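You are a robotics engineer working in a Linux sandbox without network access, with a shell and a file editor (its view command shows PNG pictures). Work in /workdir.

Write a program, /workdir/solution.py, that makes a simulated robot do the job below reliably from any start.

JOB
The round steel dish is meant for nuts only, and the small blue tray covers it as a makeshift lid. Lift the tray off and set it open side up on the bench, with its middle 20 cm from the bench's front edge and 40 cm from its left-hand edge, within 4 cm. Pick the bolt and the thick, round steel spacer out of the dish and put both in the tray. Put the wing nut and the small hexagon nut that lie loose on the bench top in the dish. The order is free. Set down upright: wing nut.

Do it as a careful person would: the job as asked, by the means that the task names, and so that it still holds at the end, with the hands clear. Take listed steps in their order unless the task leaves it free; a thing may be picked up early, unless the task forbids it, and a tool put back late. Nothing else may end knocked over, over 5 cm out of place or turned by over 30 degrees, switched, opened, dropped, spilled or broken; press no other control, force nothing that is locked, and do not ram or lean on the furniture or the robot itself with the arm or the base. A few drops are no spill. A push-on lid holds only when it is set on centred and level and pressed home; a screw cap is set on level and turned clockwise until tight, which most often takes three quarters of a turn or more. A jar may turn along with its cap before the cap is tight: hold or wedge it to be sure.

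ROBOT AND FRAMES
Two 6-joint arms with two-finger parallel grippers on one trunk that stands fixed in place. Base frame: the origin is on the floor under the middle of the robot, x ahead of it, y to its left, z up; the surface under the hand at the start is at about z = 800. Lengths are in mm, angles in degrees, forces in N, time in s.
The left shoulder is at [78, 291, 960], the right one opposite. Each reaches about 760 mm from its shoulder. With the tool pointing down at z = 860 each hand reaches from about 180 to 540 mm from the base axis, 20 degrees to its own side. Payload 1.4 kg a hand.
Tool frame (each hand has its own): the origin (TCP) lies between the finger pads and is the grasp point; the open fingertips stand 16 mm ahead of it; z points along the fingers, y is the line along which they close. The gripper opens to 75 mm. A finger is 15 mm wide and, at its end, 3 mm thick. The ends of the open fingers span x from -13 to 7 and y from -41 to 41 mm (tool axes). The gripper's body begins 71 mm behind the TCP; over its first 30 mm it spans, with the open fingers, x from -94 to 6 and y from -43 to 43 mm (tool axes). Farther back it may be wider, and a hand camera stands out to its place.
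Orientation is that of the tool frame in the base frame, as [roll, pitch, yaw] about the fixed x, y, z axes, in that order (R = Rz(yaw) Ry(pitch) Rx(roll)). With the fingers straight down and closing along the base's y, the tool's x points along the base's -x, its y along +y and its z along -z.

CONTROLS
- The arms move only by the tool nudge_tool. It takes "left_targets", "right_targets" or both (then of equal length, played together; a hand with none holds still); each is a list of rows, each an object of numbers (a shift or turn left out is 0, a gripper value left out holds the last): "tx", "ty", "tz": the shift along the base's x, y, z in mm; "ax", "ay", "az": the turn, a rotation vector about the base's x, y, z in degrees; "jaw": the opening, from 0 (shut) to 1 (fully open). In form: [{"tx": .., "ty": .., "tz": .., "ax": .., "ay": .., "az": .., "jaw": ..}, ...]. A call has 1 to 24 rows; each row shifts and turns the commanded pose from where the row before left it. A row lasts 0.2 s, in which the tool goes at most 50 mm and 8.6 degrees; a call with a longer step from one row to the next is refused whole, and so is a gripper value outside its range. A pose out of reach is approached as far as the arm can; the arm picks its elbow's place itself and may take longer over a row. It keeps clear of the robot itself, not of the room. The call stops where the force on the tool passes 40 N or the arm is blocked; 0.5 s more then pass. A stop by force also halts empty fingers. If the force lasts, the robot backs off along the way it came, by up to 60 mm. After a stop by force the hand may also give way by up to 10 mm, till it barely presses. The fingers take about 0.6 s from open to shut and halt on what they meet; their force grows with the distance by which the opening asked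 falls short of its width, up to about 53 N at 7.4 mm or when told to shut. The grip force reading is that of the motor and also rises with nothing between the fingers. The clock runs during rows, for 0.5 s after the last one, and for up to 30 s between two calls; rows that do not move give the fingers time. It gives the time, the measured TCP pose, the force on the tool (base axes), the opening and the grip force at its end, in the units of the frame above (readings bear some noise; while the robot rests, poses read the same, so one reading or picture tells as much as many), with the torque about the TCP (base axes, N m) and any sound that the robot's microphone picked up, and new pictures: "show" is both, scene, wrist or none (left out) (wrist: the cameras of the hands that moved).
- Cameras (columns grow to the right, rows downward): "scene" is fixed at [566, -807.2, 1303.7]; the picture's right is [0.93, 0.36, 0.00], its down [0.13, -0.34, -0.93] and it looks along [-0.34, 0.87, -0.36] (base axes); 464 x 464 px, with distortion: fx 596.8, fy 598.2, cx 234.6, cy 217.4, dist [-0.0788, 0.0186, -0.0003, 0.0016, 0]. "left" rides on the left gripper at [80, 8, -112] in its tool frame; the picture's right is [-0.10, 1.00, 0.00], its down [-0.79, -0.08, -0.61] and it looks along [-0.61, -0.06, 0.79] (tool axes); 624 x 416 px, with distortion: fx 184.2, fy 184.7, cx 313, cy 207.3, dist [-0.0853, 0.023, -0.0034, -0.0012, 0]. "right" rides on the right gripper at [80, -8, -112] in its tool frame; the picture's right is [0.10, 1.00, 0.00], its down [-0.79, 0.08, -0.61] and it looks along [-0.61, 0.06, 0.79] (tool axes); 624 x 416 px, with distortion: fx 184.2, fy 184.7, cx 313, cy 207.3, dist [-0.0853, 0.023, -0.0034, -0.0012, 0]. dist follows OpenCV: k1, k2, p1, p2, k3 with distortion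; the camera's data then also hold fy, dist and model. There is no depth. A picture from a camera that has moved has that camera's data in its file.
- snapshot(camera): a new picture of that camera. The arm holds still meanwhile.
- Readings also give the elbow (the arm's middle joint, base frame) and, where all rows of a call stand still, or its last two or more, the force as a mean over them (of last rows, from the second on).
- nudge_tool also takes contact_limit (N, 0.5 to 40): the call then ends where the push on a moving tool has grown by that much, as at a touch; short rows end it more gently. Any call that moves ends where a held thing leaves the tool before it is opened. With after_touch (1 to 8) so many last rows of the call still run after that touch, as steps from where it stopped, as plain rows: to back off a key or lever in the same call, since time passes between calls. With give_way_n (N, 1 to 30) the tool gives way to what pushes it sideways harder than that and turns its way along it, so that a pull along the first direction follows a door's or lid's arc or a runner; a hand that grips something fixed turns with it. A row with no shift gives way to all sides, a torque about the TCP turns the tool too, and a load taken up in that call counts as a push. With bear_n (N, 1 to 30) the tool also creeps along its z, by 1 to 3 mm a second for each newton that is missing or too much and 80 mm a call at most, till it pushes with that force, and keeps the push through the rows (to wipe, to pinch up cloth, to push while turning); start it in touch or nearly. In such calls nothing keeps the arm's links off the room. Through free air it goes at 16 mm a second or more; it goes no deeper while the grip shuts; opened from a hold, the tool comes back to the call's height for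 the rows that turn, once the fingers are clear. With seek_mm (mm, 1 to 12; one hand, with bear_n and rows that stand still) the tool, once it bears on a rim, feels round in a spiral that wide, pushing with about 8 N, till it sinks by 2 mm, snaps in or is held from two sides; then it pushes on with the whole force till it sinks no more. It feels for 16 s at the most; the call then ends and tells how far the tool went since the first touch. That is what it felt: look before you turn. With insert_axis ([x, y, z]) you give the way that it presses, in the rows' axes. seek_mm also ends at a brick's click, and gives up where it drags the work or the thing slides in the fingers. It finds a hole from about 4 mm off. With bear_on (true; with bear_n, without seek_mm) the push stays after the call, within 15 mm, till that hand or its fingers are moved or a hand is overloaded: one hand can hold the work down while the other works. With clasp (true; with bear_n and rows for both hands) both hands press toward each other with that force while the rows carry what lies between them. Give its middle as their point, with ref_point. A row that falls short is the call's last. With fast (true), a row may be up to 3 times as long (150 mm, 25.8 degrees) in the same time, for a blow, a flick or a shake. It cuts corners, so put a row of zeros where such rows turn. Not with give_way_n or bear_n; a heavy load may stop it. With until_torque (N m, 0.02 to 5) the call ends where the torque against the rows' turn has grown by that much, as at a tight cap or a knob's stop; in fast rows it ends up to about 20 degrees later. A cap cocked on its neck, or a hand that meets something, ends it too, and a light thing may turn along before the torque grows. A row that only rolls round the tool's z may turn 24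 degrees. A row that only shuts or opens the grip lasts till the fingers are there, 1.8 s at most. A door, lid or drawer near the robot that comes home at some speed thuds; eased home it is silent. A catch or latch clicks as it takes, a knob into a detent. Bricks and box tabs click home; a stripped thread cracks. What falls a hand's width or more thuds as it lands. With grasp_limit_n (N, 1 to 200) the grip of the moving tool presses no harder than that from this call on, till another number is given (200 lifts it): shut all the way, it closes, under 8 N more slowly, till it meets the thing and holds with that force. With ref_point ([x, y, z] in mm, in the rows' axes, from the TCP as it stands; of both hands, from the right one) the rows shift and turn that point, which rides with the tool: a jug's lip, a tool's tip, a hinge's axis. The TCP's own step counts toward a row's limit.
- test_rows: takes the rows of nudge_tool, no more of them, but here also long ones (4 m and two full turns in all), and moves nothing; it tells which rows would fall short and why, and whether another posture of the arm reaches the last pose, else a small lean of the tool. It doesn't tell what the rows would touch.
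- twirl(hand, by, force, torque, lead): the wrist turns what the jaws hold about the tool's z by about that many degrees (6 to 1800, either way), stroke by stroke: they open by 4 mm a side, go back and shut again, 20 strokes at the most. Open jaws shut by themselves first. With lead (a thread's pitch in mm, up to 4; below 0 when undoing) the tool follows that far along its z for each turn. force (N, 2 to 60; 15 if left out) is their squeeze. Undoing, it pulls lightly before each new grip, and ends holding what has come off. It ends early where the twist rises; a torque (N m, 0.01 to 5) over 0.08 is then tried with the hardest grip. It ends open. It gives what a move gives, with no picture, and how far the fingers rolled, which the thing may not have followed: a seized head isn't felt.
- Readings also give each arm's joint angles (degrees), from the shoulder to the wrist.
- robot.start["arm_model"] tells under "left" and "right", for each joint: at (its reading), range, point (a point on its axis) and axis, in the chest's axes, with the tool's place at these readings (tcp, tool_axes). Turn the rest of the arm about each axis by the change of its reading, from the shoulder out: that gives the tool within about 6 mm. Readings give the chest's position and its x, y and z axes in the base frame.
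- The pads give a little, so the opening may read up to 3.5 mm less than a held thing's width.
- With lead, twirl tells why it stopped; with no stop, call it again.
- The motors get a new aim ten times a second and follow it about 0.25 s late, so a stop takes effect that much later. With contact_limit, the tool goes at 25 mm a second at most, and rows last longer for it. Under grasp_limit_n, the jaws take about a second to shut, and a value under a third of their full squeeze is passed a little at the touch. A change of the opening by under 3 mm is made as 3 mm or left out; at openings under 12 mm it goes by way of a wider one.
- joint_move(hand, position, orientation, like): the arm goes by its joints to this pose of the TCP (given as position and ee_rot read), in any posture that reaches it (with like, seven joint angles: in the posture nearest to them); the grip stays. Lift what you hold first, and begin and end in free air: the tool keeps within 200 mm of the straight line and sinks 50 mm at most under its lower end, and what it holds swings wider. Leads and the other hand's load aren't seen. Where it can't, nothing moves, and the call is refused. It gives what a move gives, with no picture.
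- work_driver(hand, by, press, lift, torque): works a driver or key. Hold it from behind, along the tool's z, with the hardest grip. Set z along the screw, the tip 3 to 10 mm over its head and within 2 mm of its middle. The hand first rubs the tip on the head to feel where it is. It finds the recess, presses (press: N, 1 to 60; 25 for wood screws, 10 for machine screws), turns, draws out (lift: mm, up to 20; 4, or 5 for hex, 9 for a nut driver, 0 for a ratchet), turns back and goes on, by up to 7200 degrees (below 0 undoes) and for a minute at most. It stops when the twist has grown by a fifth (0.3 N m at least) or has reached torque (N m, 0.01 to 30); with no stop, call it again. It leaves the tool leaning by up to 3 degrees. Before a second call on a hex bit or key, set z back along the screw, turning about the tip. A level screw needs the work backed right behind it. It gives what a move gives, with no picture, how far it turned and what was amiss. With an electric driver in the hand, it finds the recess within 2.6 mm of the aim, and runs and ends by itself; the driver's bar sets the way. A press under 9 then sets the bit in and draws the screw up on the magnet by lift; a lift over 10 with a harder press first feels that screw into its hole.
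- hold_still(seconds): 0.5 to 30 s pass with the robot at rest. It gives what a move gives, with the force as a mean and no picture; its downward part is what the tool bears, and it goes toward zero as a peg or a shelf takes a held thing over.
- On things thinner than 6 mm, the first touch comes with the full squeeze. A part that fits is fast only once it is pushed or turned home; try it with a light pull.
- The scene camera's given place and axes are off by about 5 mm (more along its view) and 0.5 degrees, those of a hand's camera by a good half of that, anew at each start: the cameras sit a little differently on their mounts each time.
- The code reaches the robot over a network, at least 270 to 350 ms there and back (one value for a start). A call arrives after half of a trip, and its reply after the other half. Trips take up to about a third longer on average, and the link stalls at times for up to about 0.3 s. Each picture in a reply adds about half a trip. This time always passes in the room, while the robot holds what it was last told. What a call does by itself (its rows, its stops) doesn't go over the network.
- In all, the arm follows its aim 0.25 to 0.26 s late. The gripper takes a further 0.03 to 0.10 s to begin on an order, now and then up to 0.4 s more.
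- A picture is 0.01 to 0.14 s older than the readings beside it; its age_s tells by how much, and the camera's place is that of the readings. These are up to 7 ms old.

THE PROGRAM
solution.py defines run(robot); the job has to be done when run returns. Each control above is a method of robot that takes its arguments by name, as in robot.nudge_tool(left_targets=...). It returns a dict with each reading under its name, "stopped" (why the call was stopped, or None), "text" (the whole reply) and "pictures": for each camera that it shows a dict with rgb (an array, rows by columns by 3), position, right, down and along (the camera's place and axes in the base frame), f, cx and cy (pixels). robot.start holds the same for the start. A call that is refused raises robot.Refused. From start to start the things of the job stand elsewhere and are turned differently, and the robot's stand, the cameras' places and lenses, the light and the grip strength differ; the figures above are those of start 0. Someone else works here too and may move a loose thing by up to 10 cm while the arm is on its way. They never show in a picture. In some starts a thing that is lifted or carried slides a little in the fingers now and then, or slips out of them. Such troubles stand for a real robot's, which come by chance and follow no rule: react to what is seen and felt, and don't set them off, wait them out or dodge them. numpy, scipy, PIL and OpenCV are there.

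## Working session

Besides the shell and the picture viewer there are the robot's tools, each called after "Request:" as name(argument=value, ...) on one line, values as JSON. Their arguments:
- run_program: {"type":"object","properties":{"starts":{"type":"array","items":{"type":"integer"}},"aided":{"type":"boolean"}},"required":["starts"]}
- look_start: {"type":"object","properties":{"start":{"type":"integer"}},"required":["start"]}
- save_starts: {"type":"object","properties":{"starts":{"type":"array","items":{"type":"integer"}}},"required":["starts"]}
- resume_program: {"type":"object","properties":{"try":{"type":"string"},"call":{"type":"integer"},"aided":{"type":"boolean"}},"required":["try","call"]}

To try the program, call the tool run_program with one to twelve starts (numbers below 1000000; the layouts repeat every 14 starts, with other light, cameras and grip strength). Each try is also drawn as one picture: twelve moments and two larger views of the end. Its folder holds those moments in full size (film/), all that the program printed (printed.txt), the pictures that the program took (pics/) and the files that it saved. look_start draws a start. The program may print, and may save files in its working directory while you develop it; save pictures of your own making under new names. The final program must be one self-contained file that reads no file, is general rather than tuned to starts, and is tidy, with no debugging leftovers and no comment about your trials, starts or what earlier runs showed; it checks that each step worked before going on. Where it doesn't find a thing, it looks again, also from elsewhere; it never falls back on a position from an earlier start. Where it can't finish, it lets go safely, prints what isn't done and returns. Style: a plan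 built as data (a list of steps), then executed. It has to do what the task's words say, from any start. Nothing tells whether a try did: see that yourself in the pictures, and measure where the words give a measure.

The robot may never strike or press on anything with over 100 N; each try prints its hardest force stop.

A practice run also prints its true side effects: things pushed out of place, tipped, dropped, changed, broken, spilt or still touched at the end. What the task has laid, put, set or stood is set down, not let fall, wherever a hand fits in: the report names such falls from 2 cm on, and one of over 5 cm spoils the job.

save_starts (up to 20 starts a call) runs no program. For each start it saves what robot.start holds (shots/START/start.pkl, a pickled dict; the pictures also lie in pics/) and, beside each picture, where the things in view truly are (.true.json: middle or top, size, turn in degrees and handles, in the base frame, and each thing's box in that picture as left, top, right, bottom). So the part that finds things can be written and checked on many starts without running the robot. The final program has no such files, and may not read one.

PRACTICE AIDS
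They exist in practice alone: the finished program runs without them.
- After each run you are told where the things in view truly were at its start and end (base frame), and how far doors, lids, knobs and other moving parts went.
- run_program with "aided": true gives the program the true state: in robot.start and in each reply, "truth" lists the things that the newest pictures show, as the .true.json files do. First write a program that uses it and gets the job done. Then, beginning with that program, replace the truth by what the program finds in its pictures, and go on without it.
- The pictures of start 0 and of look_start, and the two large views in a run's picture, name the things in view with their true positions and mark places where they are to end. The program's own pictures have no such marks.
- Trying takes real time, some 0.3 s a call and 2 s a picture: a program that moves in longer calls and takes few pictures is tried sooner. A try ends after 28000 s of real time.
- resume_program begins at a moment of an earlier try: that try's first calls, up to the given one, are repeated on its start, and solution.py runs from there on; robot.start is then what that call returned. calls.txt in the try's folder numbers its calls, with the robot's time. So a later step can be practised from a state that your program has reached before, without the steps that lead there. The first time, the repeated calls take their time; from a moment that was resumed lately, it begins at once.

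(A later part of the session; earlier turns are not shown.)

Request:
run_program(starts=[98,102,104,94,95,96,97,112,116,110], aided=true)

```text
start 98: the program ran to its end; ended at 471 s after 179 calls; force stops 0; side effects: none; picture: runs/022_start98/film.png
truly, at the start (base frame, mm): fuse tray middle [353.0, 70.0, 850.0], turned -90.0 degrees; workbench top top [450.0, 10.0, 800.0], turned -90.0 degrees; fuse tray top [353.0, 70.0, 845.0], turned -90.0 degrees; wing nut middle [227.0, 158.0, 810.0], turned 104.0 degrees; nut dish top [353.0, 70.0, 814.0], turned -90.0 degrees; nut middle [403.0, 175.0, 804.0], turned 29.0 degrees; steel parts dish middle [353.0, 70.0, 821.0], turned -90.0 degrees; insulating tape middle [453.0, 240.0, 809.0], turned -90.0 degrees; flat screwdriver middle [518.0, 60.0, 815.0], turned -94.0 degrees; cross screwdriver middle [573.0, 50.0, 815.0], turned -82.0 degrees; sponge middle [500.0, -300.0, 816.0]; spare breaker middle [669.0, 470.0, 1065.0], turned -90.0 degrees
truly, at the end (base frame, mm): fuse tray middle [386.0, -86.0, 808.0], turned -140.0 degrees; workbench top top [450.0, 10.0, 800.0], turned -90.0 degrees; bolt middle [369.0, -101.0, 813.0], turned -119.0 degrees; fuse tray top [386.0, -86.0, 803.0], turned -140.0 degrees; steel spacer middle [413.0, -67.0, 811.0], turned -129.0 degrees; wing nut middle [354.0, 44.0, 824.0], turned 104.0 degrees; nut dish top [353.0, 70.0, 814.0], turned -90.0 degrees; nut middle [330.0, 72.0, 818.0], turned 27.0 degrees; mains lead plug middle [533.0, -400.0, 825.0], turned -90.0 degrees; sponge middle [500.0, -300.0, 816.0]; insulating tape middle [453.0, 240.0, 809.0], turned -90.0 degrees; bench socket knob middle [570.0, -475.0, 832.0], turned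 to 45.0 degrees (shut -45.0, open 45.0); mains lead connector middle [478.0, -706.0, 810.0], turned 0.0 degrees; steel parts dish middle [353.0, 70.0, 821.0], turned -90.0 degrees; fuse test button middle [698.0, -450.0, 876.0], slid to -0.0 (shut 0.0, open 4.0); heater dial middle [704.0, -290.0, 878.0], turned to 0.0 degrees (shut 0.0, open 270.0)
truly, parts that move: third spare breaker switch turns from 0 (shut) to 76 (open) degrees: -0 at the start, -0 to -0 on the way, -0 at the end; second spare breaker switch turns from 0 (shut) to 76 (open) degrees: -0 at the start, -0 to -0 on the way, -0 at the end; bench socket knob turns from -45 (shut) to 45 (open) degrees: 45 at the start, 45 to 45 on the way, 45 at the end; fuse test button slides from 0 (shut) to 4 (open) mm: -0 at the start, -0 to -0 on the way, -0 at the end; heater dial turns from 0 (shut) to 270 (open) degrees: 0 at the start, 0 to 0 on the way, 0 at the end; fan start button slides from 0 (shut) to 4 (open) mm: -0 at the start, -0 to -0 on the way, -0 at the end; top middle parts cabinet drawer slides from 0 (shut) to 125 (open) mm: 0 at the start, 0 to 0 on the way, 0 at the end; bottom middle parts cabinet drawer slides from 0 (shut) to 125 (open) mm: 0 at the start, 0 to 0 on the way, 0 at the end
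All done.

start 102: the program ran to its end; ended at 283 s after 131 calls; force stops 0; side effects: none; picture: runs/022_start102/film.png
truly, at the start (base frame, mm): fuse tray middle [373.0, 20.0, 850.0], turned -90.0 degrees; workbench top top [450.0, -40.0, 800.0], turned -90.0 degrees; fuse tray top [373.0, 20.0, 845.0], turned -90.0 degrees; wing nut middle [227.0, 156.0, 810.0], turned -154.0 degrees; nut dish top [373.0, 20.0, 814.0], turned -90.0 degrees; nut middle [255.0, 200.0, 804.0], turned -24.0 degrees; steel parts dish middle [373.0, 20.0, 821.0], turned -90.0 degrees; insulating tape middle [473.0, 190.0, 809.0], turned -90.0 degrees; flat screwdriver middle [538.0, 10.0, 815.0], turned -94.0 degrees; cross screwdriver middle [593.0, 0.0, 815.0], turned -82.0 degrees; sponge middle [500.0, -350.0, 816.0]
truly, at the end (base frame, mm): fuse tray middle [390.0, -138.0, 808.0], turned -89.0 degrees; workbench top top [450.0, -40.0, 800.0], turned -90.0 degrees; bolt middle [391.0, -157.0, 813.0], turned -69.0 degrees; fuse tray top [390.0, -138.0, 803.0], turned -89.0 degrees; steel spacer middle [390.0, -102.0, 811.0], turned -99.0 degrees; wing nut middle [375.0, 44.0, 824.0], turned -156.0 degrees; nut dish top [373.0, 20.0, 814.0], turned -90.0 degrees; nut middle [349.0, 22.0, 818.0], turned -23.0 degrees; sponge middle [500.0, -350.0, 816.0]; mains lead plug middle [533.0, -450.0, 825.0], turned -90.0 degrees; insulating tape middle [473.0, 190.0, 809.0], turned -90.0 degrees; bench socket knob middle [570.0, -525.0, 832.0], turned to 45.0 degrees (shut -45.0, open 45.0); fuse test button middle [698.0, -500.0, 876.0], slid to -0.0 (shut 0.0, open 4.0); heater dial middle [704.0, -340.0, 878.0], turned to 0.0 degrees (shut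 0.0, open 270.0); mains lead connector middle [478.0, -756.0, 810.0], turned 0.0 degrees; steel parts dish middle [373.0, 20.0, 821.0], turned -90.0 degrees
truly, parts that move: third spare breaker switch turns from 0 (shut) to 76 (open) degrees: -0 at the start, -0 to -0 on the way, -0 at the end; second spare breaker switch turns from 0 (shut) to 76 (open) degrees: -0 at the start, -0 to -0 on the way, -0 at the end; bench socket knob turns from -45 (shut) to 45 (open) degrees: 45 at the start, 45 to 45 on the way, 45 at the end; first spare breaker switch turns from 0 (shut) to 76 (open) degrees: -0 at the start, -0 to -0 on the way, -0 at the end; fuse test button slides from 0 (shut) to 4 (open) mm: -0 at the start, -0 to -0 on the way, -0 at the end; heater dial turns from 0 (shut) to 270 (open) degrees: 0 at the start, 0 to 0 on the way, 0 at the end; top left parts cabinet drawer slides from 0 (shut) to 125 (open) mm: 0 at the start, 0 to 0 on the way, 0 at the end; bottom left parts cabinet drawer slides from 0 (shut) to 125 (open) mm: 0 at the start, 0 to 0 on the way, 0 at the end
All done.

start 104: the program ran to its end; ended at 297 s after 139 calls; force stops 0; side effects: none; picture: runs/022_start104/film.png
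truly, at the start (base frame, mm): fuse tray middle [371.0, 70.0, 850.0], turned -90.0 degrees; workbench top top [450.0, 10.0, 800.0], turned -90.0 degrees; fuse tray top [371.0, 70.0, 845.0], turned -90.0 degrees; steel spacer middle [371.0, 40.0, 821.0], turned -90.0 degrees; wing nut middle [262.0, 103.0, 810.0], turned -23.0 degrees; nut dish top [371.0, 70.0, 814.0], turned -90.0 degrees; nut middle [473.0, 125.0, 804.0], turned 106.0 degrees; steel parts dish middle [371.0, 70.0, 821.0], turned -90.0 degrees; insulating tape middle [471.0, 240.0, 809.0], turned -90.0 degrees; flat screwdriver middle [536.0, 60.0, 815.0], turned -94.0 degrees; cross screwdriver middle [591.0, 50.0, 815.0], turned -82.0 degrees; sponge middle [500.0, -300.0, 816.0]
truly, at the end (base frame, mm): fuse tray middle [392.0, -94.0, 808.0], turned -131.0 degrees; workbench top top [450.0, 10.0, 800.0], turned -90.0 degrees; bolt middle [401.0, -76.0, 813.0], turned -152.0 degrees; fuse tray top [392.0, -94.0, 803.0], turned -131.0 degrees; steel spacer middle [373.0, -115.0, 811.0], turned -80.0 degrees; wing nut middle [373.0, 46.0, 824.0], turned -23.0 degrees; nut dish top [371.0, 70.0, 814.0], turned -90.0 degrees; nut middle [347.0, 70.0, 818.0], turned 103.0 degrees; mains lead plug middle [533.0, -400.0, 825.0], turned -90.0 degrees; sponge middle [500.0, -300.0, 816.0]; insulating tape middle [471.0, 240.0, 809.0], turned -90.0 degrees; bench socket knob middle [570.0, -475.0, 832.0], turned to 45.0 degrees (shut -45.0, open 45.0); spare breaker middle [669.0, 470.0, 1065.0], turned -90.0 degrees; mains lead connector middle [478.0, -706.0, 810.0], turned 0.0 degrees; steel parts dish middle [371.0, 70.0, 821.0], turned -90.0 degrees; spare breaker middle [669.0, 530.0, 1065.0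], turned -90.0 degrees
truly, parts that move: third spare breaker switch turns from 0 (shut) to 76 (open) degrees: -0 at the start, -0 to -0 on the way, -0 at the end; second spare breaker switch turns from 0 (shut) to 76 (open) degrees: -0 at the start, -0 to -0 on the way, -0 at the end; bench socket knob turns from -45 (shut) to 45 (open) degrees: 45 at the start, 45 to 45 on the way, 45 at the end; fuse test button slides from 0 (shut) to 4 (open) mm: -0 at the start, -0 to -0 on the way, -0 at the end; heater dial turns from 0 (shut) to 270 (open) degrees: 0 at the start, 0 to 0 on the way, 0 at the end; fan start button slides from 0 (shut) to 4 (open) mm: -0 at the start, -0 to -0 on the way, -0 at the end; top middle parts cabinet drawer slides from 0 (shut) to 125 (open) mm: 0 at the start, 0 to 0 on the way, 0 at the end; bottom middle parts cabinet drawer slides from 0 (shut) to 125 (open) mm: 0 at the start, 0 to 0 on the way, 0 at the end
All done.

start 94: the program ran to its end; ended at 303 s after 136 calls; force stops 0; side effects: none; picture: runs/022_start94/film.png
truly, at the start (base frame, mm): fuse tray middle [456.0, 20.0, 850.0], turned -90.0 degrees; workbench top top [600.0, -40.0, 800.0], turned -90.0 degrees; bolt middle [456.0, 40.0, 823.0], turned -90.0 degrees; fuse tray top [456.0, 20.0, 845.0], turned -90.0 degrees; wing nut middle [380.0, 177.0, 810.0], turned 180.0 degrees; nut middle [472.0, 168.0, 804.0], turned -47.0 degrees; steel parts dish middle [456.0, 20.0, 821.0], turned -90.0 degrees; insulating tape middle [556.0, 190.0, 809.0], turned -90.0 degrees; flat screwdriver middle [621.0, 10.0, 815.0], turned -94.0 degrees; cross screwdriver middle [676.0, 0.0, 815.0], turned -82.0 degrees; sponge middle [650.0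, -350.0, 816.0]
truly, at the end (base frame, mm): fuse tray middle [536.0, -140.0, 808.0], turned -89.0 degrees; workbench top top [600.0, -40.0, 800.0], turned -90.0 degrees; bolt middle [536.0, -160.0, 813.0], turned -89.0 degrees; fuse tray top [536.0, -140.0, 803.0], turned -89.0 degrees; steel spacer middle [537.0, -106.0, 811.0], turned -88.0 degrees; wing nut middle [465.0, 0.0, 824.0], turned -142.0 degrees; nut dish top [456.0, 20.0, 814.0], turned -90.0 degrees; nut middle [433.0, 39.0, 818.0], turned -70.0 degrees; insulating tape middle [556.0, 190.0, 809.0], turned -90.0 degrees; sponge middle [650.0, -350.0, 816.0]; mains lead plug middle [683.0, -450.0, 825.0], turned -90.0 degrees; steel parts dish middle [456.0, 20.0, 821.0], turned -90.0 degrees
truly, parts that move: fan start button slides from 0 (shut) to 4 (open) mm: -0 at the start, -0 to -0 on the way, -0 at the end; fan stop button slides from 0 (shut) to 4 (open) mm: -0 at the start, -0 to -0 on the way, -0 at the end; heater dial turns from 0 (shut) to 270 (open) degrees: 0 at the start, 0 to 0 on the way, 0 at the end
All done.

start 95: the program ran to its end; ended at 284 s after 134 calls; force stops 0; side effects: none; picture: runs/022_start95/film.png
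truly, at the start (base frame, mm): fuse tray middle [476.0, 20.0, 850.0], turned -90.0 degrees; workbench top top [450.0, -40.0, 800.0], turned -90.0 degrees; fuse tray top [476.0, 20.0, 845.0], turned -90.0 degrees; steel spacer middle [476.0, -10.0, 821.0], turned -90.0 degrees; wing nut middle [324.0, 199.0, 810.0], turned 86.0 degrees; nut middle [404.0, 199.0, 804.0], turned -117.0 degrees; steel parts dish middle [476.0, 20.0, 821.0], turned -90.0 degrees; insulating tape middle [576.0, 190.0, 809.0], turned -90.0 degrees; sponge middle [500.0, -350.0, 816.0]; flat screwdriver middle [641.0, 10.0, 815.0], turned -94.0 degrees
truly, at the end (base frame, mm): fuse tray middle [389.0, -139.0, 808.0], turned -88.0 degrees; workbench top top [450.0, -40.0, 800.0], turned -90.0 degrees; bolt middle [392.0, -159.0, 813.0], turned -68.0 degrees; fuse tray top [389.0, -139.0, 803.0], turned -88.0 degrees; steel spacer middle [389.0, -103.0, 811.0], turned -80.0 degrees; wing nut middle [470.0, 44.0, 824.0], turned 74.0 degrees; nut dish top [476.0, 20.0, 814.0], turned -90.0 degrees; nut middle [453.0, 21.0, 818.0], turned -56.0 degrees; sponge middle [500.0, -350.0, 816.0]; mains lead plug middle [533.0, -450.0, 825.0], turned -90.0 degrees; bench socket knob middle [570.0, -525.0, 832.0], turned to 45.0 degrees (shut -45.0, open 45.0); spare breaker middle [669.0, 420.0, 1065.0], turned -90.0 degrees; spare breaker middle [669.0, 480.0, 1065.0], turned -90.0 degrees; insulating tape middle [576.0, 190.0, 809.0], turned -90.0 degrees; fuse test button middle [698.0, -500.0, 876.0], slid to -0.0 (shut 0.0, open 4.0); heater dial middle [704.0, -340.0, 878.0], turned to 0.0 degrees (shut 0.0, open 270.0)
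truly, parts that move: third spare breaker switch turns from 0 (shut) to 76 (open) degrees: -0 at the start, -0 to -0 on the way, -0 at the end; second spare breaker switch turns from 0 (shut) to 76 (open) degrees: -0 at the start, -0 to -0 on the way, -0 at the end; first spare breaker switch turns from 0 (shut) to 76 (open) degrees: -0 at the start, -0 to -0 on the way, -0 at the end; bench socket knob turns from -45 (shut) to 45 (open) degrees: 45 at the start, 45 to 45 on the way, 45 at the end; fuse test button slides from 0 (shut) to 4 (open) mm: -0 at the start, -0 to -0 on the way, -0 at the end; heater dial turns from 0 (shut) to 270 (open) degrees: 0 at the start, 0 to 0 on the way, 0 at the end; fourth spare breaker switch turns from 0 (shut) to 76 (open) degrees: -0 at the start, -0 to -0 on the way, -0 at the end; fan stop button slides from 0 (shut) to 4 (open) mm: -0 at the start, -0 to -0 on the way, -0 at the end
All done.

start 96: the program ran to its end; ended at 309 s after 143 calls; force stops 0; side effects: none; picture: runs/022_start96/film.png
truly, at the start (base frame, mm): fuse tray middle [512.0, 70.0, 850.0], turned -90.0 degrees; workbench top top [450.0, 10.0, 800.0], turned -90.0 degrees; bolt middle [512.0, 90.0, 823.0], turned -90.0 degrees; fuse tray top [512.0, 70.0, 845.0], turned -90.0 degrees; steel spacer middle [512.0, 40.0, 821.0], turned -90.0 degrees; wing nut middle [418.0, 249.0, 810.0], turned 147.0 degrees; nut middle [562.0, 178.0, 804.0], turned -114.0 degrees; steel parts dish middle [512.0, 70.0, 821.0], turned -90.0 degrees; insulating tape middle [612.0, 240.0, 809.0], turned -90.0 degrees; sponge middle [500.0, -300.0, 816.0]; flat screwdriver middle [677.0, 60.0, 815.0], turned -94.0 degrees; spare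 breaker middle [668.0, 470.0, 1065.0], turned -90.0 degrees
truly, at the end (base frame, mm): fuse tray middle [396.0, -91.0, 808.0], turned -120.0 degrees; workbench top top [450.0, 10.0, 800.0], turned -90.0 degrees; bolt middle [406.0, -73.0, 813.0], turned -99.0 degrees; fuse tray top [396.0, -91.0, 803.0], turned -120.0 degrees; steel spacer middle [378.0, -112.0, 811.0], turned -59.0 degrees; wing nut middle [511.0, 95.0, 824.0], turned 49.0 degrees; nut dish top [512.0, 70.0, 814.0], turned -90.0 degrees; nut middle [487.0, 71.0, 818.0], turned -110.0 degrees; mains lead plug middle [533.0, -400.0, 825.0], turned -90.0 degrees; sponge middle [500.0, -300.0, 816.0]; bench socket knob middle [570.0, -475.0, 832.0], turned to 45.0 degrees (shut -45.0, open 45.0); spare breaker middle [668.0, 470.0, 1065.0], turned -90.0 degrees; insulating tape middle [612.0, 240.0, 809.0], turned -90.0 degrees; fuse test button middle [698.0, -450.0, 876.0], slid to -0.0 (shut 0.0, open 4.0); heater dial middle [704.0, -290.0, 878.0], turned to 0.0 degrees (shut 0.0, open 270.0); steel parts dish middle [512.0, 70.0, 821.0], turned -90.0 degrees
truly, parts that move: third spare breaker switch turns from 0 (shut) to 76 (open) degrees: -0 at the start, -0 to -0 on the way, -0 at the end; second spare breaker switch turns from 0 (shut) to 76 (open) degrees: -0 at the start, -0 to -0 on the way, -0 at the end; first spare breaker switch turns from 0 (shut) to 76 (open) degrees: -0 at the start, -0 to -0 on the way, -0 at the end; bench socket knob turns from -45 (shut) to 45 (open) degrees: 45 at the start, 45 to 45 on the way, 45 at the end; fuse test button slides from 0 (shut) to 4 (open) mm: -0 at the start, -0 to -0 on the way, -0 at the end; heater dial turns from 0 (shut) to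 270 (open) degrees: 0 at the start, 0 to 0 on the way, 0 at the end; fan start button slides from 0 (shut) to 4 (open) mm: -0 at the start, -0 to -0 on the way, -0 at the end; top middle parts cabinet drawer slides from 0 (shut) to 125 (open) mm: 0 at the start, 0 to 0 on the way, 0 at the end
All done.

start 97: the program ran to its end; ended at 313 s after 141 calls; force stops 0; side effects: none; picture: runs/022_start97/film.png
truly, at the start (base frame, mm): fuse tray middle [553.0, 70.0, 850.0], turned -90.0 degrees; workbench top top [550.0, 10.0, 800.0], turned -90.0 degrees; fuse tray top [553.0, 70.0, 845.0], turned -90.0 degrees; wing nut middle [536.0, 170.0, 810.0], turned -163.0 degrees; nut dish top [553.0, 70.0, 814.0], turned -90.0 degrees; nut middle [517.0, 212.0, 804.0], turned -57.0 degrees; steel parts dish middle [553.0, 70.0, 821.0], turned -90.0 degrees; insulating tape middle [653.0, 240.0, 809.0], turned -90.0 degrees; sponge middle [600.0, -300.0, 816.0]
truly, at the end (base frame, mm): fuse tray middle [490.0, -93.0, 808.0], turned -80.0 degrees; workbench top top [550.0, 10.0, 800.0], turned -90.0 degrees; bolt middle [487.0, -74.0, 813.0], turned -71.0 degrees; fuse tray top [490.0, -93.0, 803.0], turned -80.0 degrees; steel spacer middle [493.0, -123.0, 811.0], turned -70.0 degrees; wing nut middle [545.0, 105.0, 824.0], turned -104.0 degrees; nut dish top [553.0, 70.0, 814.0], turned -90.0 degrees; nut middle [519.0, 79.0, 818.0], turned -77.0 degrees; sponge middle [600.0, -300.0, 816.0]; mains lead plug middle [633.0, -400.0, 825.0], turned -90.0 degrees; bench socket knob middle [670.0, -475.0, 832.0], turned to 45.0 degrees (shut -45.0, open 45.0); insulating tape middle [653.0, 240.0, 809.0], turned -90.0 degrees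; mains lead connector middle [578.0, -706.0, 810.0], turned 0.0 degrees
truly, parts that move: bench socket knob turns from -45 (shut) to 45 (open) degrees: 45 at the start, 45 to 45 on the way, 45 at the end; fan start button slides from 0 (shut) to 4 (open) mm: -0 at the start, -0 to -0 on the way, -0 at the end; fan stop button slides from 0 (shut) to 4 (open) mm: -0 at the start, -0 to -0 on the way, -0 at the end; heater dial turns from 0 (shut) to 270 (open) degrees: 0 at the start, 0 to 0 on the way, 0 at the end; fourth spare breaker switch turns from 0 (shut) to 76 (open) degrees: -0 at the start, -0 to -0 on the way, -0 at the end
All done.

start 112: the program ran to its end; ended at 317 s after 140 calls; force stops 0; side effects: none; picture: runs/022_start112/film.png
truly, at the start (base frame, mm): fuse tray middle [353.0, 70.0, 850.0], turned -90.0 degrees; workbench top top [450.0, 10.0, 800.0], turned -90.0 degrees; bolt middle [353.0, 90.0, 823.0], turned -90.0 degrees; fuse tray top [353.0, 70.0, 845.0], turned -90.0 degrees; wing nut middle [227.0, 158.0, 810.0], turned 104.0 degrees; nut dish top [353.0, 70.0, 814.0], turned -90.0 degrees; nut middle [403.0, 175.0, 804.0], turned 29.0 degrees; steel parts dish middle [353.0, 70.0, 821.0], turned -90.0 degrees; insulating tape middle [453.0, 240.0, 809.0], turned -90.0 degrees; flat screwdriver middle [518.0, 60.0, 815.0], turned -94.0 degrees; cross screwdriver middle [573.0, 50.0, 815.0], turned -82.0 degrees; sponge middle [500.0, -300.0, 816.0]
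truly, at the end (base frame, mm): fuse tray middle [390.0, -93.0, 808.0], turned -140.0 degrees; workbench top top [450.0, 10.0, 800.0], turned -90.0 degrees; bolt middle [399.0, -72.0, 813.0], turned -159.0 degrees; fuse tray top [390.0, -93.0, 803.0], turned -140.0 degrees; steel spacer middle [372.0, -110.0, 811.0], turned -100.0 degrees; wing nut middle [354.0, 45.0, 824.0], turned 104.0 degrees; nut dish top [353.0, 70.0, 814.0], turned -90.0 degrees; nut middle [330.0, 73.0, 818.0], turned 29.0 degrees; mains lead plug middle [533.0, -400.0, 825.0], turned -90.0 degrees; sponge middle [500.0, -300.0, 816.0]; insulating tape middle [453.0, 240.0, 809.0], turned -90.0 degrees; bench socket knob middle [570.0, -475.0, 832.0], turned to 45.0 degrees (shut -45.0, open 45.0); mains lead connector middle [478.0, -706.0, 810.0], turned 0.0 degrees; steel parts dish middle [353.0, 70.0, 821.0], turned -90.0 degrees; fuse test button middle [698.0, -450.0, 876.0], slid to -0.0 (shut 0.0, open 4.0); heater dial middle [704.0, -290.0, 878.0], turned to 0.0 degrees (shut 0.0, open 270.0)
truly, parts that move: third spare breaker switch turns from 0 (shut) to 76 (open) degrees: -0 at the start, -0 to -0 on the way, -0 at the end; second spare breaker switch turns from 0 (shut) to 76 (open) degrees: -0 at the start, -0 to -0 on the way, -0 at the end; bench socket knob turns from -45 (shut) to 45 (open) degrees: 45 at the start, 45 to 45 on the way, 45 at the end; fuse test button slides from 0 (shut) to 4 (open) mm: -0 at the start, -0 to -0 on the way, -0 at the end; fan start button slides from 0 (shut) to 4 (open) mm: -0 at the start, -0 to -0 on the way, -0 at the end; top middle parts cabinet drawer slides from 0 (shut) to 125 (open) mm: 0 at the start, 0 to 0 on the way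, 0 at the end; bottom middle parts cabinet drawer slides from 0 (shut) to 125 (open) mm: 0 at the start, 0 to 0 on the way, 0 at the end; fan stop button slides from 0 (shut) to 4 (open) mm: -0 at the start, -0 to -0 on the way, -0 at the end
Moving the bolt into the tray: it is not in the fingers
All done.

start 116: the program ran to its end; ended at 309 s after 138 calls; force stops 0; side effects: none; picture: runs/022_start116/film.png
truly, at the start (base frame, mm): fuse tray middle [373.0, 20.0, 850.0], turned -90.0 degrees; workbench top top [450.0, -40.0, 800.0], turned -90.0 degrees; fuse tray top [373.0, 20.0, 845.0], turned -90.0 degrees; steel spacer middle [373.0, -10.0, 821.0], turned -90.0 degrees; wing nut middle [227.0, 156.0, 810.0], turned -154.0 degrees; nut dish top [373.0, 20.0, 814.0], turned -90.0 degrees; nut middle [255.0, 200.0, 804.0], turned -24.0 degrees; steel parts dish middle [373.0, 20.0, 821.0], turned -90.0 degrees; insulating tape middle [473.0, 190.0, 809.0], turned -90.0 degrees; flat screwdriver middle [538.0, 10.0, 815.0], turned -94.0 degrees; cross screwdriver middle [593.0, 0.0, 815.0], turned -82.0 degrees; sponge middle [500.0, -350.0, 816.0]
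truly, at the end (base frame, mm): fuse tray middle [386.0, -141.0, 808.0], turned -90.0 degrees; workbench top top [450.0, -40.0, 800.0], turned -90.0 degrees; bolt middle [386.0, -166.0, 813.0], turned -69.0 degrees; fuse tray top [386.0, -141.0, 803.0], turned -90.0 degrees; steel spacer middle [386.0, -110.0, 811.0], turned -99.0 degrees; wing nut middle [376.0, -4.0, 824.0], turned -137.0 degrees; nut dish top [373.0, 20.0, 814.0], turned -90.0 degrees; nut middle [349.0, 21.0, 818.0], turned -22.0 degrees; sponge middle [500.0, -350.0, 816.0]; mains lead plug middle [533.0, -450.0, 825.0], turned -90.0 degrees; insulating tape middle [473.0, 190.0, 809.0], turned -90.0 degrees; bench socket knob middle [570.0, -525.0, 832.0], turned to 45.0 degrees (shut -45.0, open 45.0); fuse test button middle [698.0, -500.0, 876.0], slid to -0.0 (shut 0.0, open 4.0); heater dial middle [704.0, -340.0, 878.0], turned to 0.0 degrees (shut 0.0, open 270.0); mains lead connector middle [478.0, -756.0, 810.0], turned 0.0 degrees; steel parts dish middle [373.0, 20.0, 821.0], turned -90.0 degrees
truly, parts that move: third spare breaker switch turns from 0 (shut) to 76 (open) degrees: -0 at the start, -0 to -0 on the way, -0 at the end; second spare breaker switch turns from 0 (shut) to 76 (open) degrees: -0 at the start, -0 to -0 on the way, -0 at the end; bench socket knob turns from -45 (shut) to 45 (open) degrees: 45 at the start, 45 to 45 on the way, 45 at the end; fuse test button slides from 0 (shut) to 4 (open) mm: -0 at the start, -0 to -0 on the way, -0 at the end; fourth spare breaker switch turns from 0 (shut) to 76 (open) degrees: -0 at the start, -0 to -0 on the way, -0 at the end; top left parts cabinet drawer slides from 0 (shut) to 125 (open) mm: 0 at the start,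 0 to 0 on the way, 0 at the end; fan start button slides from 0 (shut) to 4 (open) mm: -0 at the start, -0 to -0 on the way, -0 at the end; fan stop button slides from 0 (shut) to 4 (open) mm: -0 at the start, -0 to -0 on the way, -0 at the end
All done.

start 110: the program ran to its end; ended at 591 s after 275 calls; force stops 0; side effects: none; picture: runs/022_start110/film.png
truly, at the start (base frame, mm): fuse tray middle [512.0, 70.0, 850.0], turned -90.0 degrees; workbench top top [450.0, 10.0, 800.0], turned -90.0 degrees; fuse tray top [512.0, 70.0, 845.0], turned -90.0 degrees; wing nut middle [418.0, 249.0, 810.0], turned 147.0 degrees; nut dish top [512.0, 70.0, 814.0], turned -90.0 degrees; nut middle [562.0, 178.0, 804.0], turned -114.0 degrees; steel parts dish middle [512.0, 70.0, 821.0], turned -90.0 degrees; sponge middle [500.0, -300.0, 816.0]; insulating tape middle [612.0, 240.0, 809.0], turned -90.0 degrees; flat screwdriver middle [677.0, 60.0, 815.0], turned -94.0 degrees
truly, at the end (base frame, mm): fuse tray middle [392.0, -89.0, 808.0], turned -120.0 degrees; workbench top top [450.0, 10.0, 800.0], turned -90.0 degrees; bolt middle [401.0, -71.0, 813.0], turned -99.0 degrees; fuse tray top [392.0, -89.0, 803.0], turned -120.0 degrees; steel spacer middle [376.0, -105.0, 811.0], turned -30.0 degrees; wing nut middle [491.0, 81.0, 824.0], turned 70.0 degrees; nut dish top [512.0, 70.0, 814.0], turned -90.0 degrees; nut middle [628.0, 155.0, 804.0], turned -129.0 degrees; mains lead plug middle [533.0, -400.0, 825.0], turned -90.0 degrees; sponge middle [500.0, -300.0, 816.0]; bench socket knob middle [570.0, -475.0, 832.0], turned to 45.0 degrees (shut -45.0, open 45.0); spare breaker middle [669.0, 470.0, 1065.0], turned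 -90.0 degrees; insulating tape middle [612.0, 240.0, 809.0], turned -90.0 degrees; fuse test button middle [698.0, -450.0, 876.0], slid to -0.0 (shut 0.0, open 4.0); heater dial middle [704.0, -290.0, 878.0], turned to 0.0 degrees (shut 0.0, open 270.0); steel parts dish middle [512.0, 70.0, 821.0], turned -90.0 degrees
truly, parts that move: third spare breaker switch turns from 0 (shut) to 76 (open) degrees: -0 at the start, -0 to -0 on the way, -0 at the end; second spare breaker switch turns from 0 (shut) to 76 (open) degrees: -0 at the start, -0 to -0 on the way, -0 at the end; first spare breaker switch turns from 0 (shut) to 76 (open) degrees: -0 at the start, -0 to -0 on the way, -0 at the end; bench socket knob turns from -45 (shut) to 45 (open) degrees: 45 at the start, 45 to 45 on the way, 45 at the end; fuse test button slides from 0 (shut) to 4 (open) mm: -0 at the start, -0 to -0 on the way, -0 at the end; heater dial turns from 0 (shut) to 270 (open) degrees: 0 at the start, 0 to 0 on the way, 0 at the end; fan start button slides from 0 (shut) to 4 (open) mm: -0 at the start, -0 to -0 on the way, -0 at the end; top middle parts cabinet drawer slides from 0 (shut) to 125 (open) mm: 0 at the start, 0 to 0 on the way, 0 at the end
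Moving the hexagon nut into the dish: there is no clear way
Moving the hexagon nut into the dish: there is no clear way
Moving the hexagon nut into the dish: there is no clear way
Moving the hexagon nut into the dish: there is no clear way
Moving the hexagon nut into the dish: there is no clear way
Moving the hexagon nut into the dish: there is no clear way
Moving the hexagon nut into the dish: there is no clear way
Moving the hexagon nut into the dish: there is no clear way
Moving the hexagon nut into the dish: there is no clear way
Moving the hexagon nut into the dish: there is no clear way
Moving the hexagon nut into the dish: there is no clear way
Moving the hexagon nut into the dish: there is no clear way
Moving the hexagon nut into the dish: there is no clear way
Moving the hexagon nut into the dish: there is no clear way
Moving the hexagon nut into the dish: there is no clear way
Moving the hexagon nut into the dish: there is no clear way
Moving the hexagon nut into the dish: there is no clear way
Moving the hexagon nut into the dish: there is no clear way
Not done: the hexagon nut into the dish
```

```bash
cd /workdir; cp -r src old/src_v5; wc -l src/*.py; ls; ls dev; ls tries 2>/dev/null | tail -20
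```

```text
  181 src/a_geometry.py
  148 src/b_view.py
  232 src/c_things.py
  124 src/d_search.py
  267 src/e_calib.py
  112 src/f_motion.py
  164 src/g_plan.py
  373 src/h_job.py
 1601 total
__pycache__
dev
old
pics
runs
shots
solution.py
src
start0
tools_list.py
view
a_geometry_old.py
allrep.py
ba.py
bench1.py
bench2.py
bench3.py
bench4.py
bench5.py
bench6.py
build.sh
build_slip.sh
cal1.py
cam.py
chk0.py
dims.py
events.py
exp1.py
exp2.py
exp3.py
exp4.py
exp5.py
fing.py
fit5.py
fit6.py
fitk.py
fitk2.py
kin0.py
lag.py
lag2.py
lag3.py
lag4.py
lag5.py
notes.py
pics.py
prep.py
rec_head.py
recorder.py
replay.py
sfm.py
sheet.py
slip.py
stats.py
stub.py
sub.py
surveys.py
t_b2.py
t_b3.py
t_base.py
t_beam.py
t_begin.py
t_begin2.py
t_begin3.py
t_begin4.py
t_bench.py
t_bias.py
t_cal.py
t_dbg.py
t_dbg2.py
t_dishmove.py
t_evo.py
t_flat.py
t_floor.py
t_ik.py
t_kinds.py
t_mem.py
t_mos.py
t_mos2.py
t_mos3.py
t_mos_cache.py
t_moved.py
t_one.py
t_pipe.py
t_pipe2.py
t_plan.py
t_reach.py
t_res.py
t_stage.py
t_stage2.py
t_stereo.py
t_surv.py
t_tipplan.py
t_touch.py
t_tray.py
trace.py
tray_only.py
wing_only.py
z1.py
z2.py
z3.py
z4.py
z5.py
z6.py
z7.py
```

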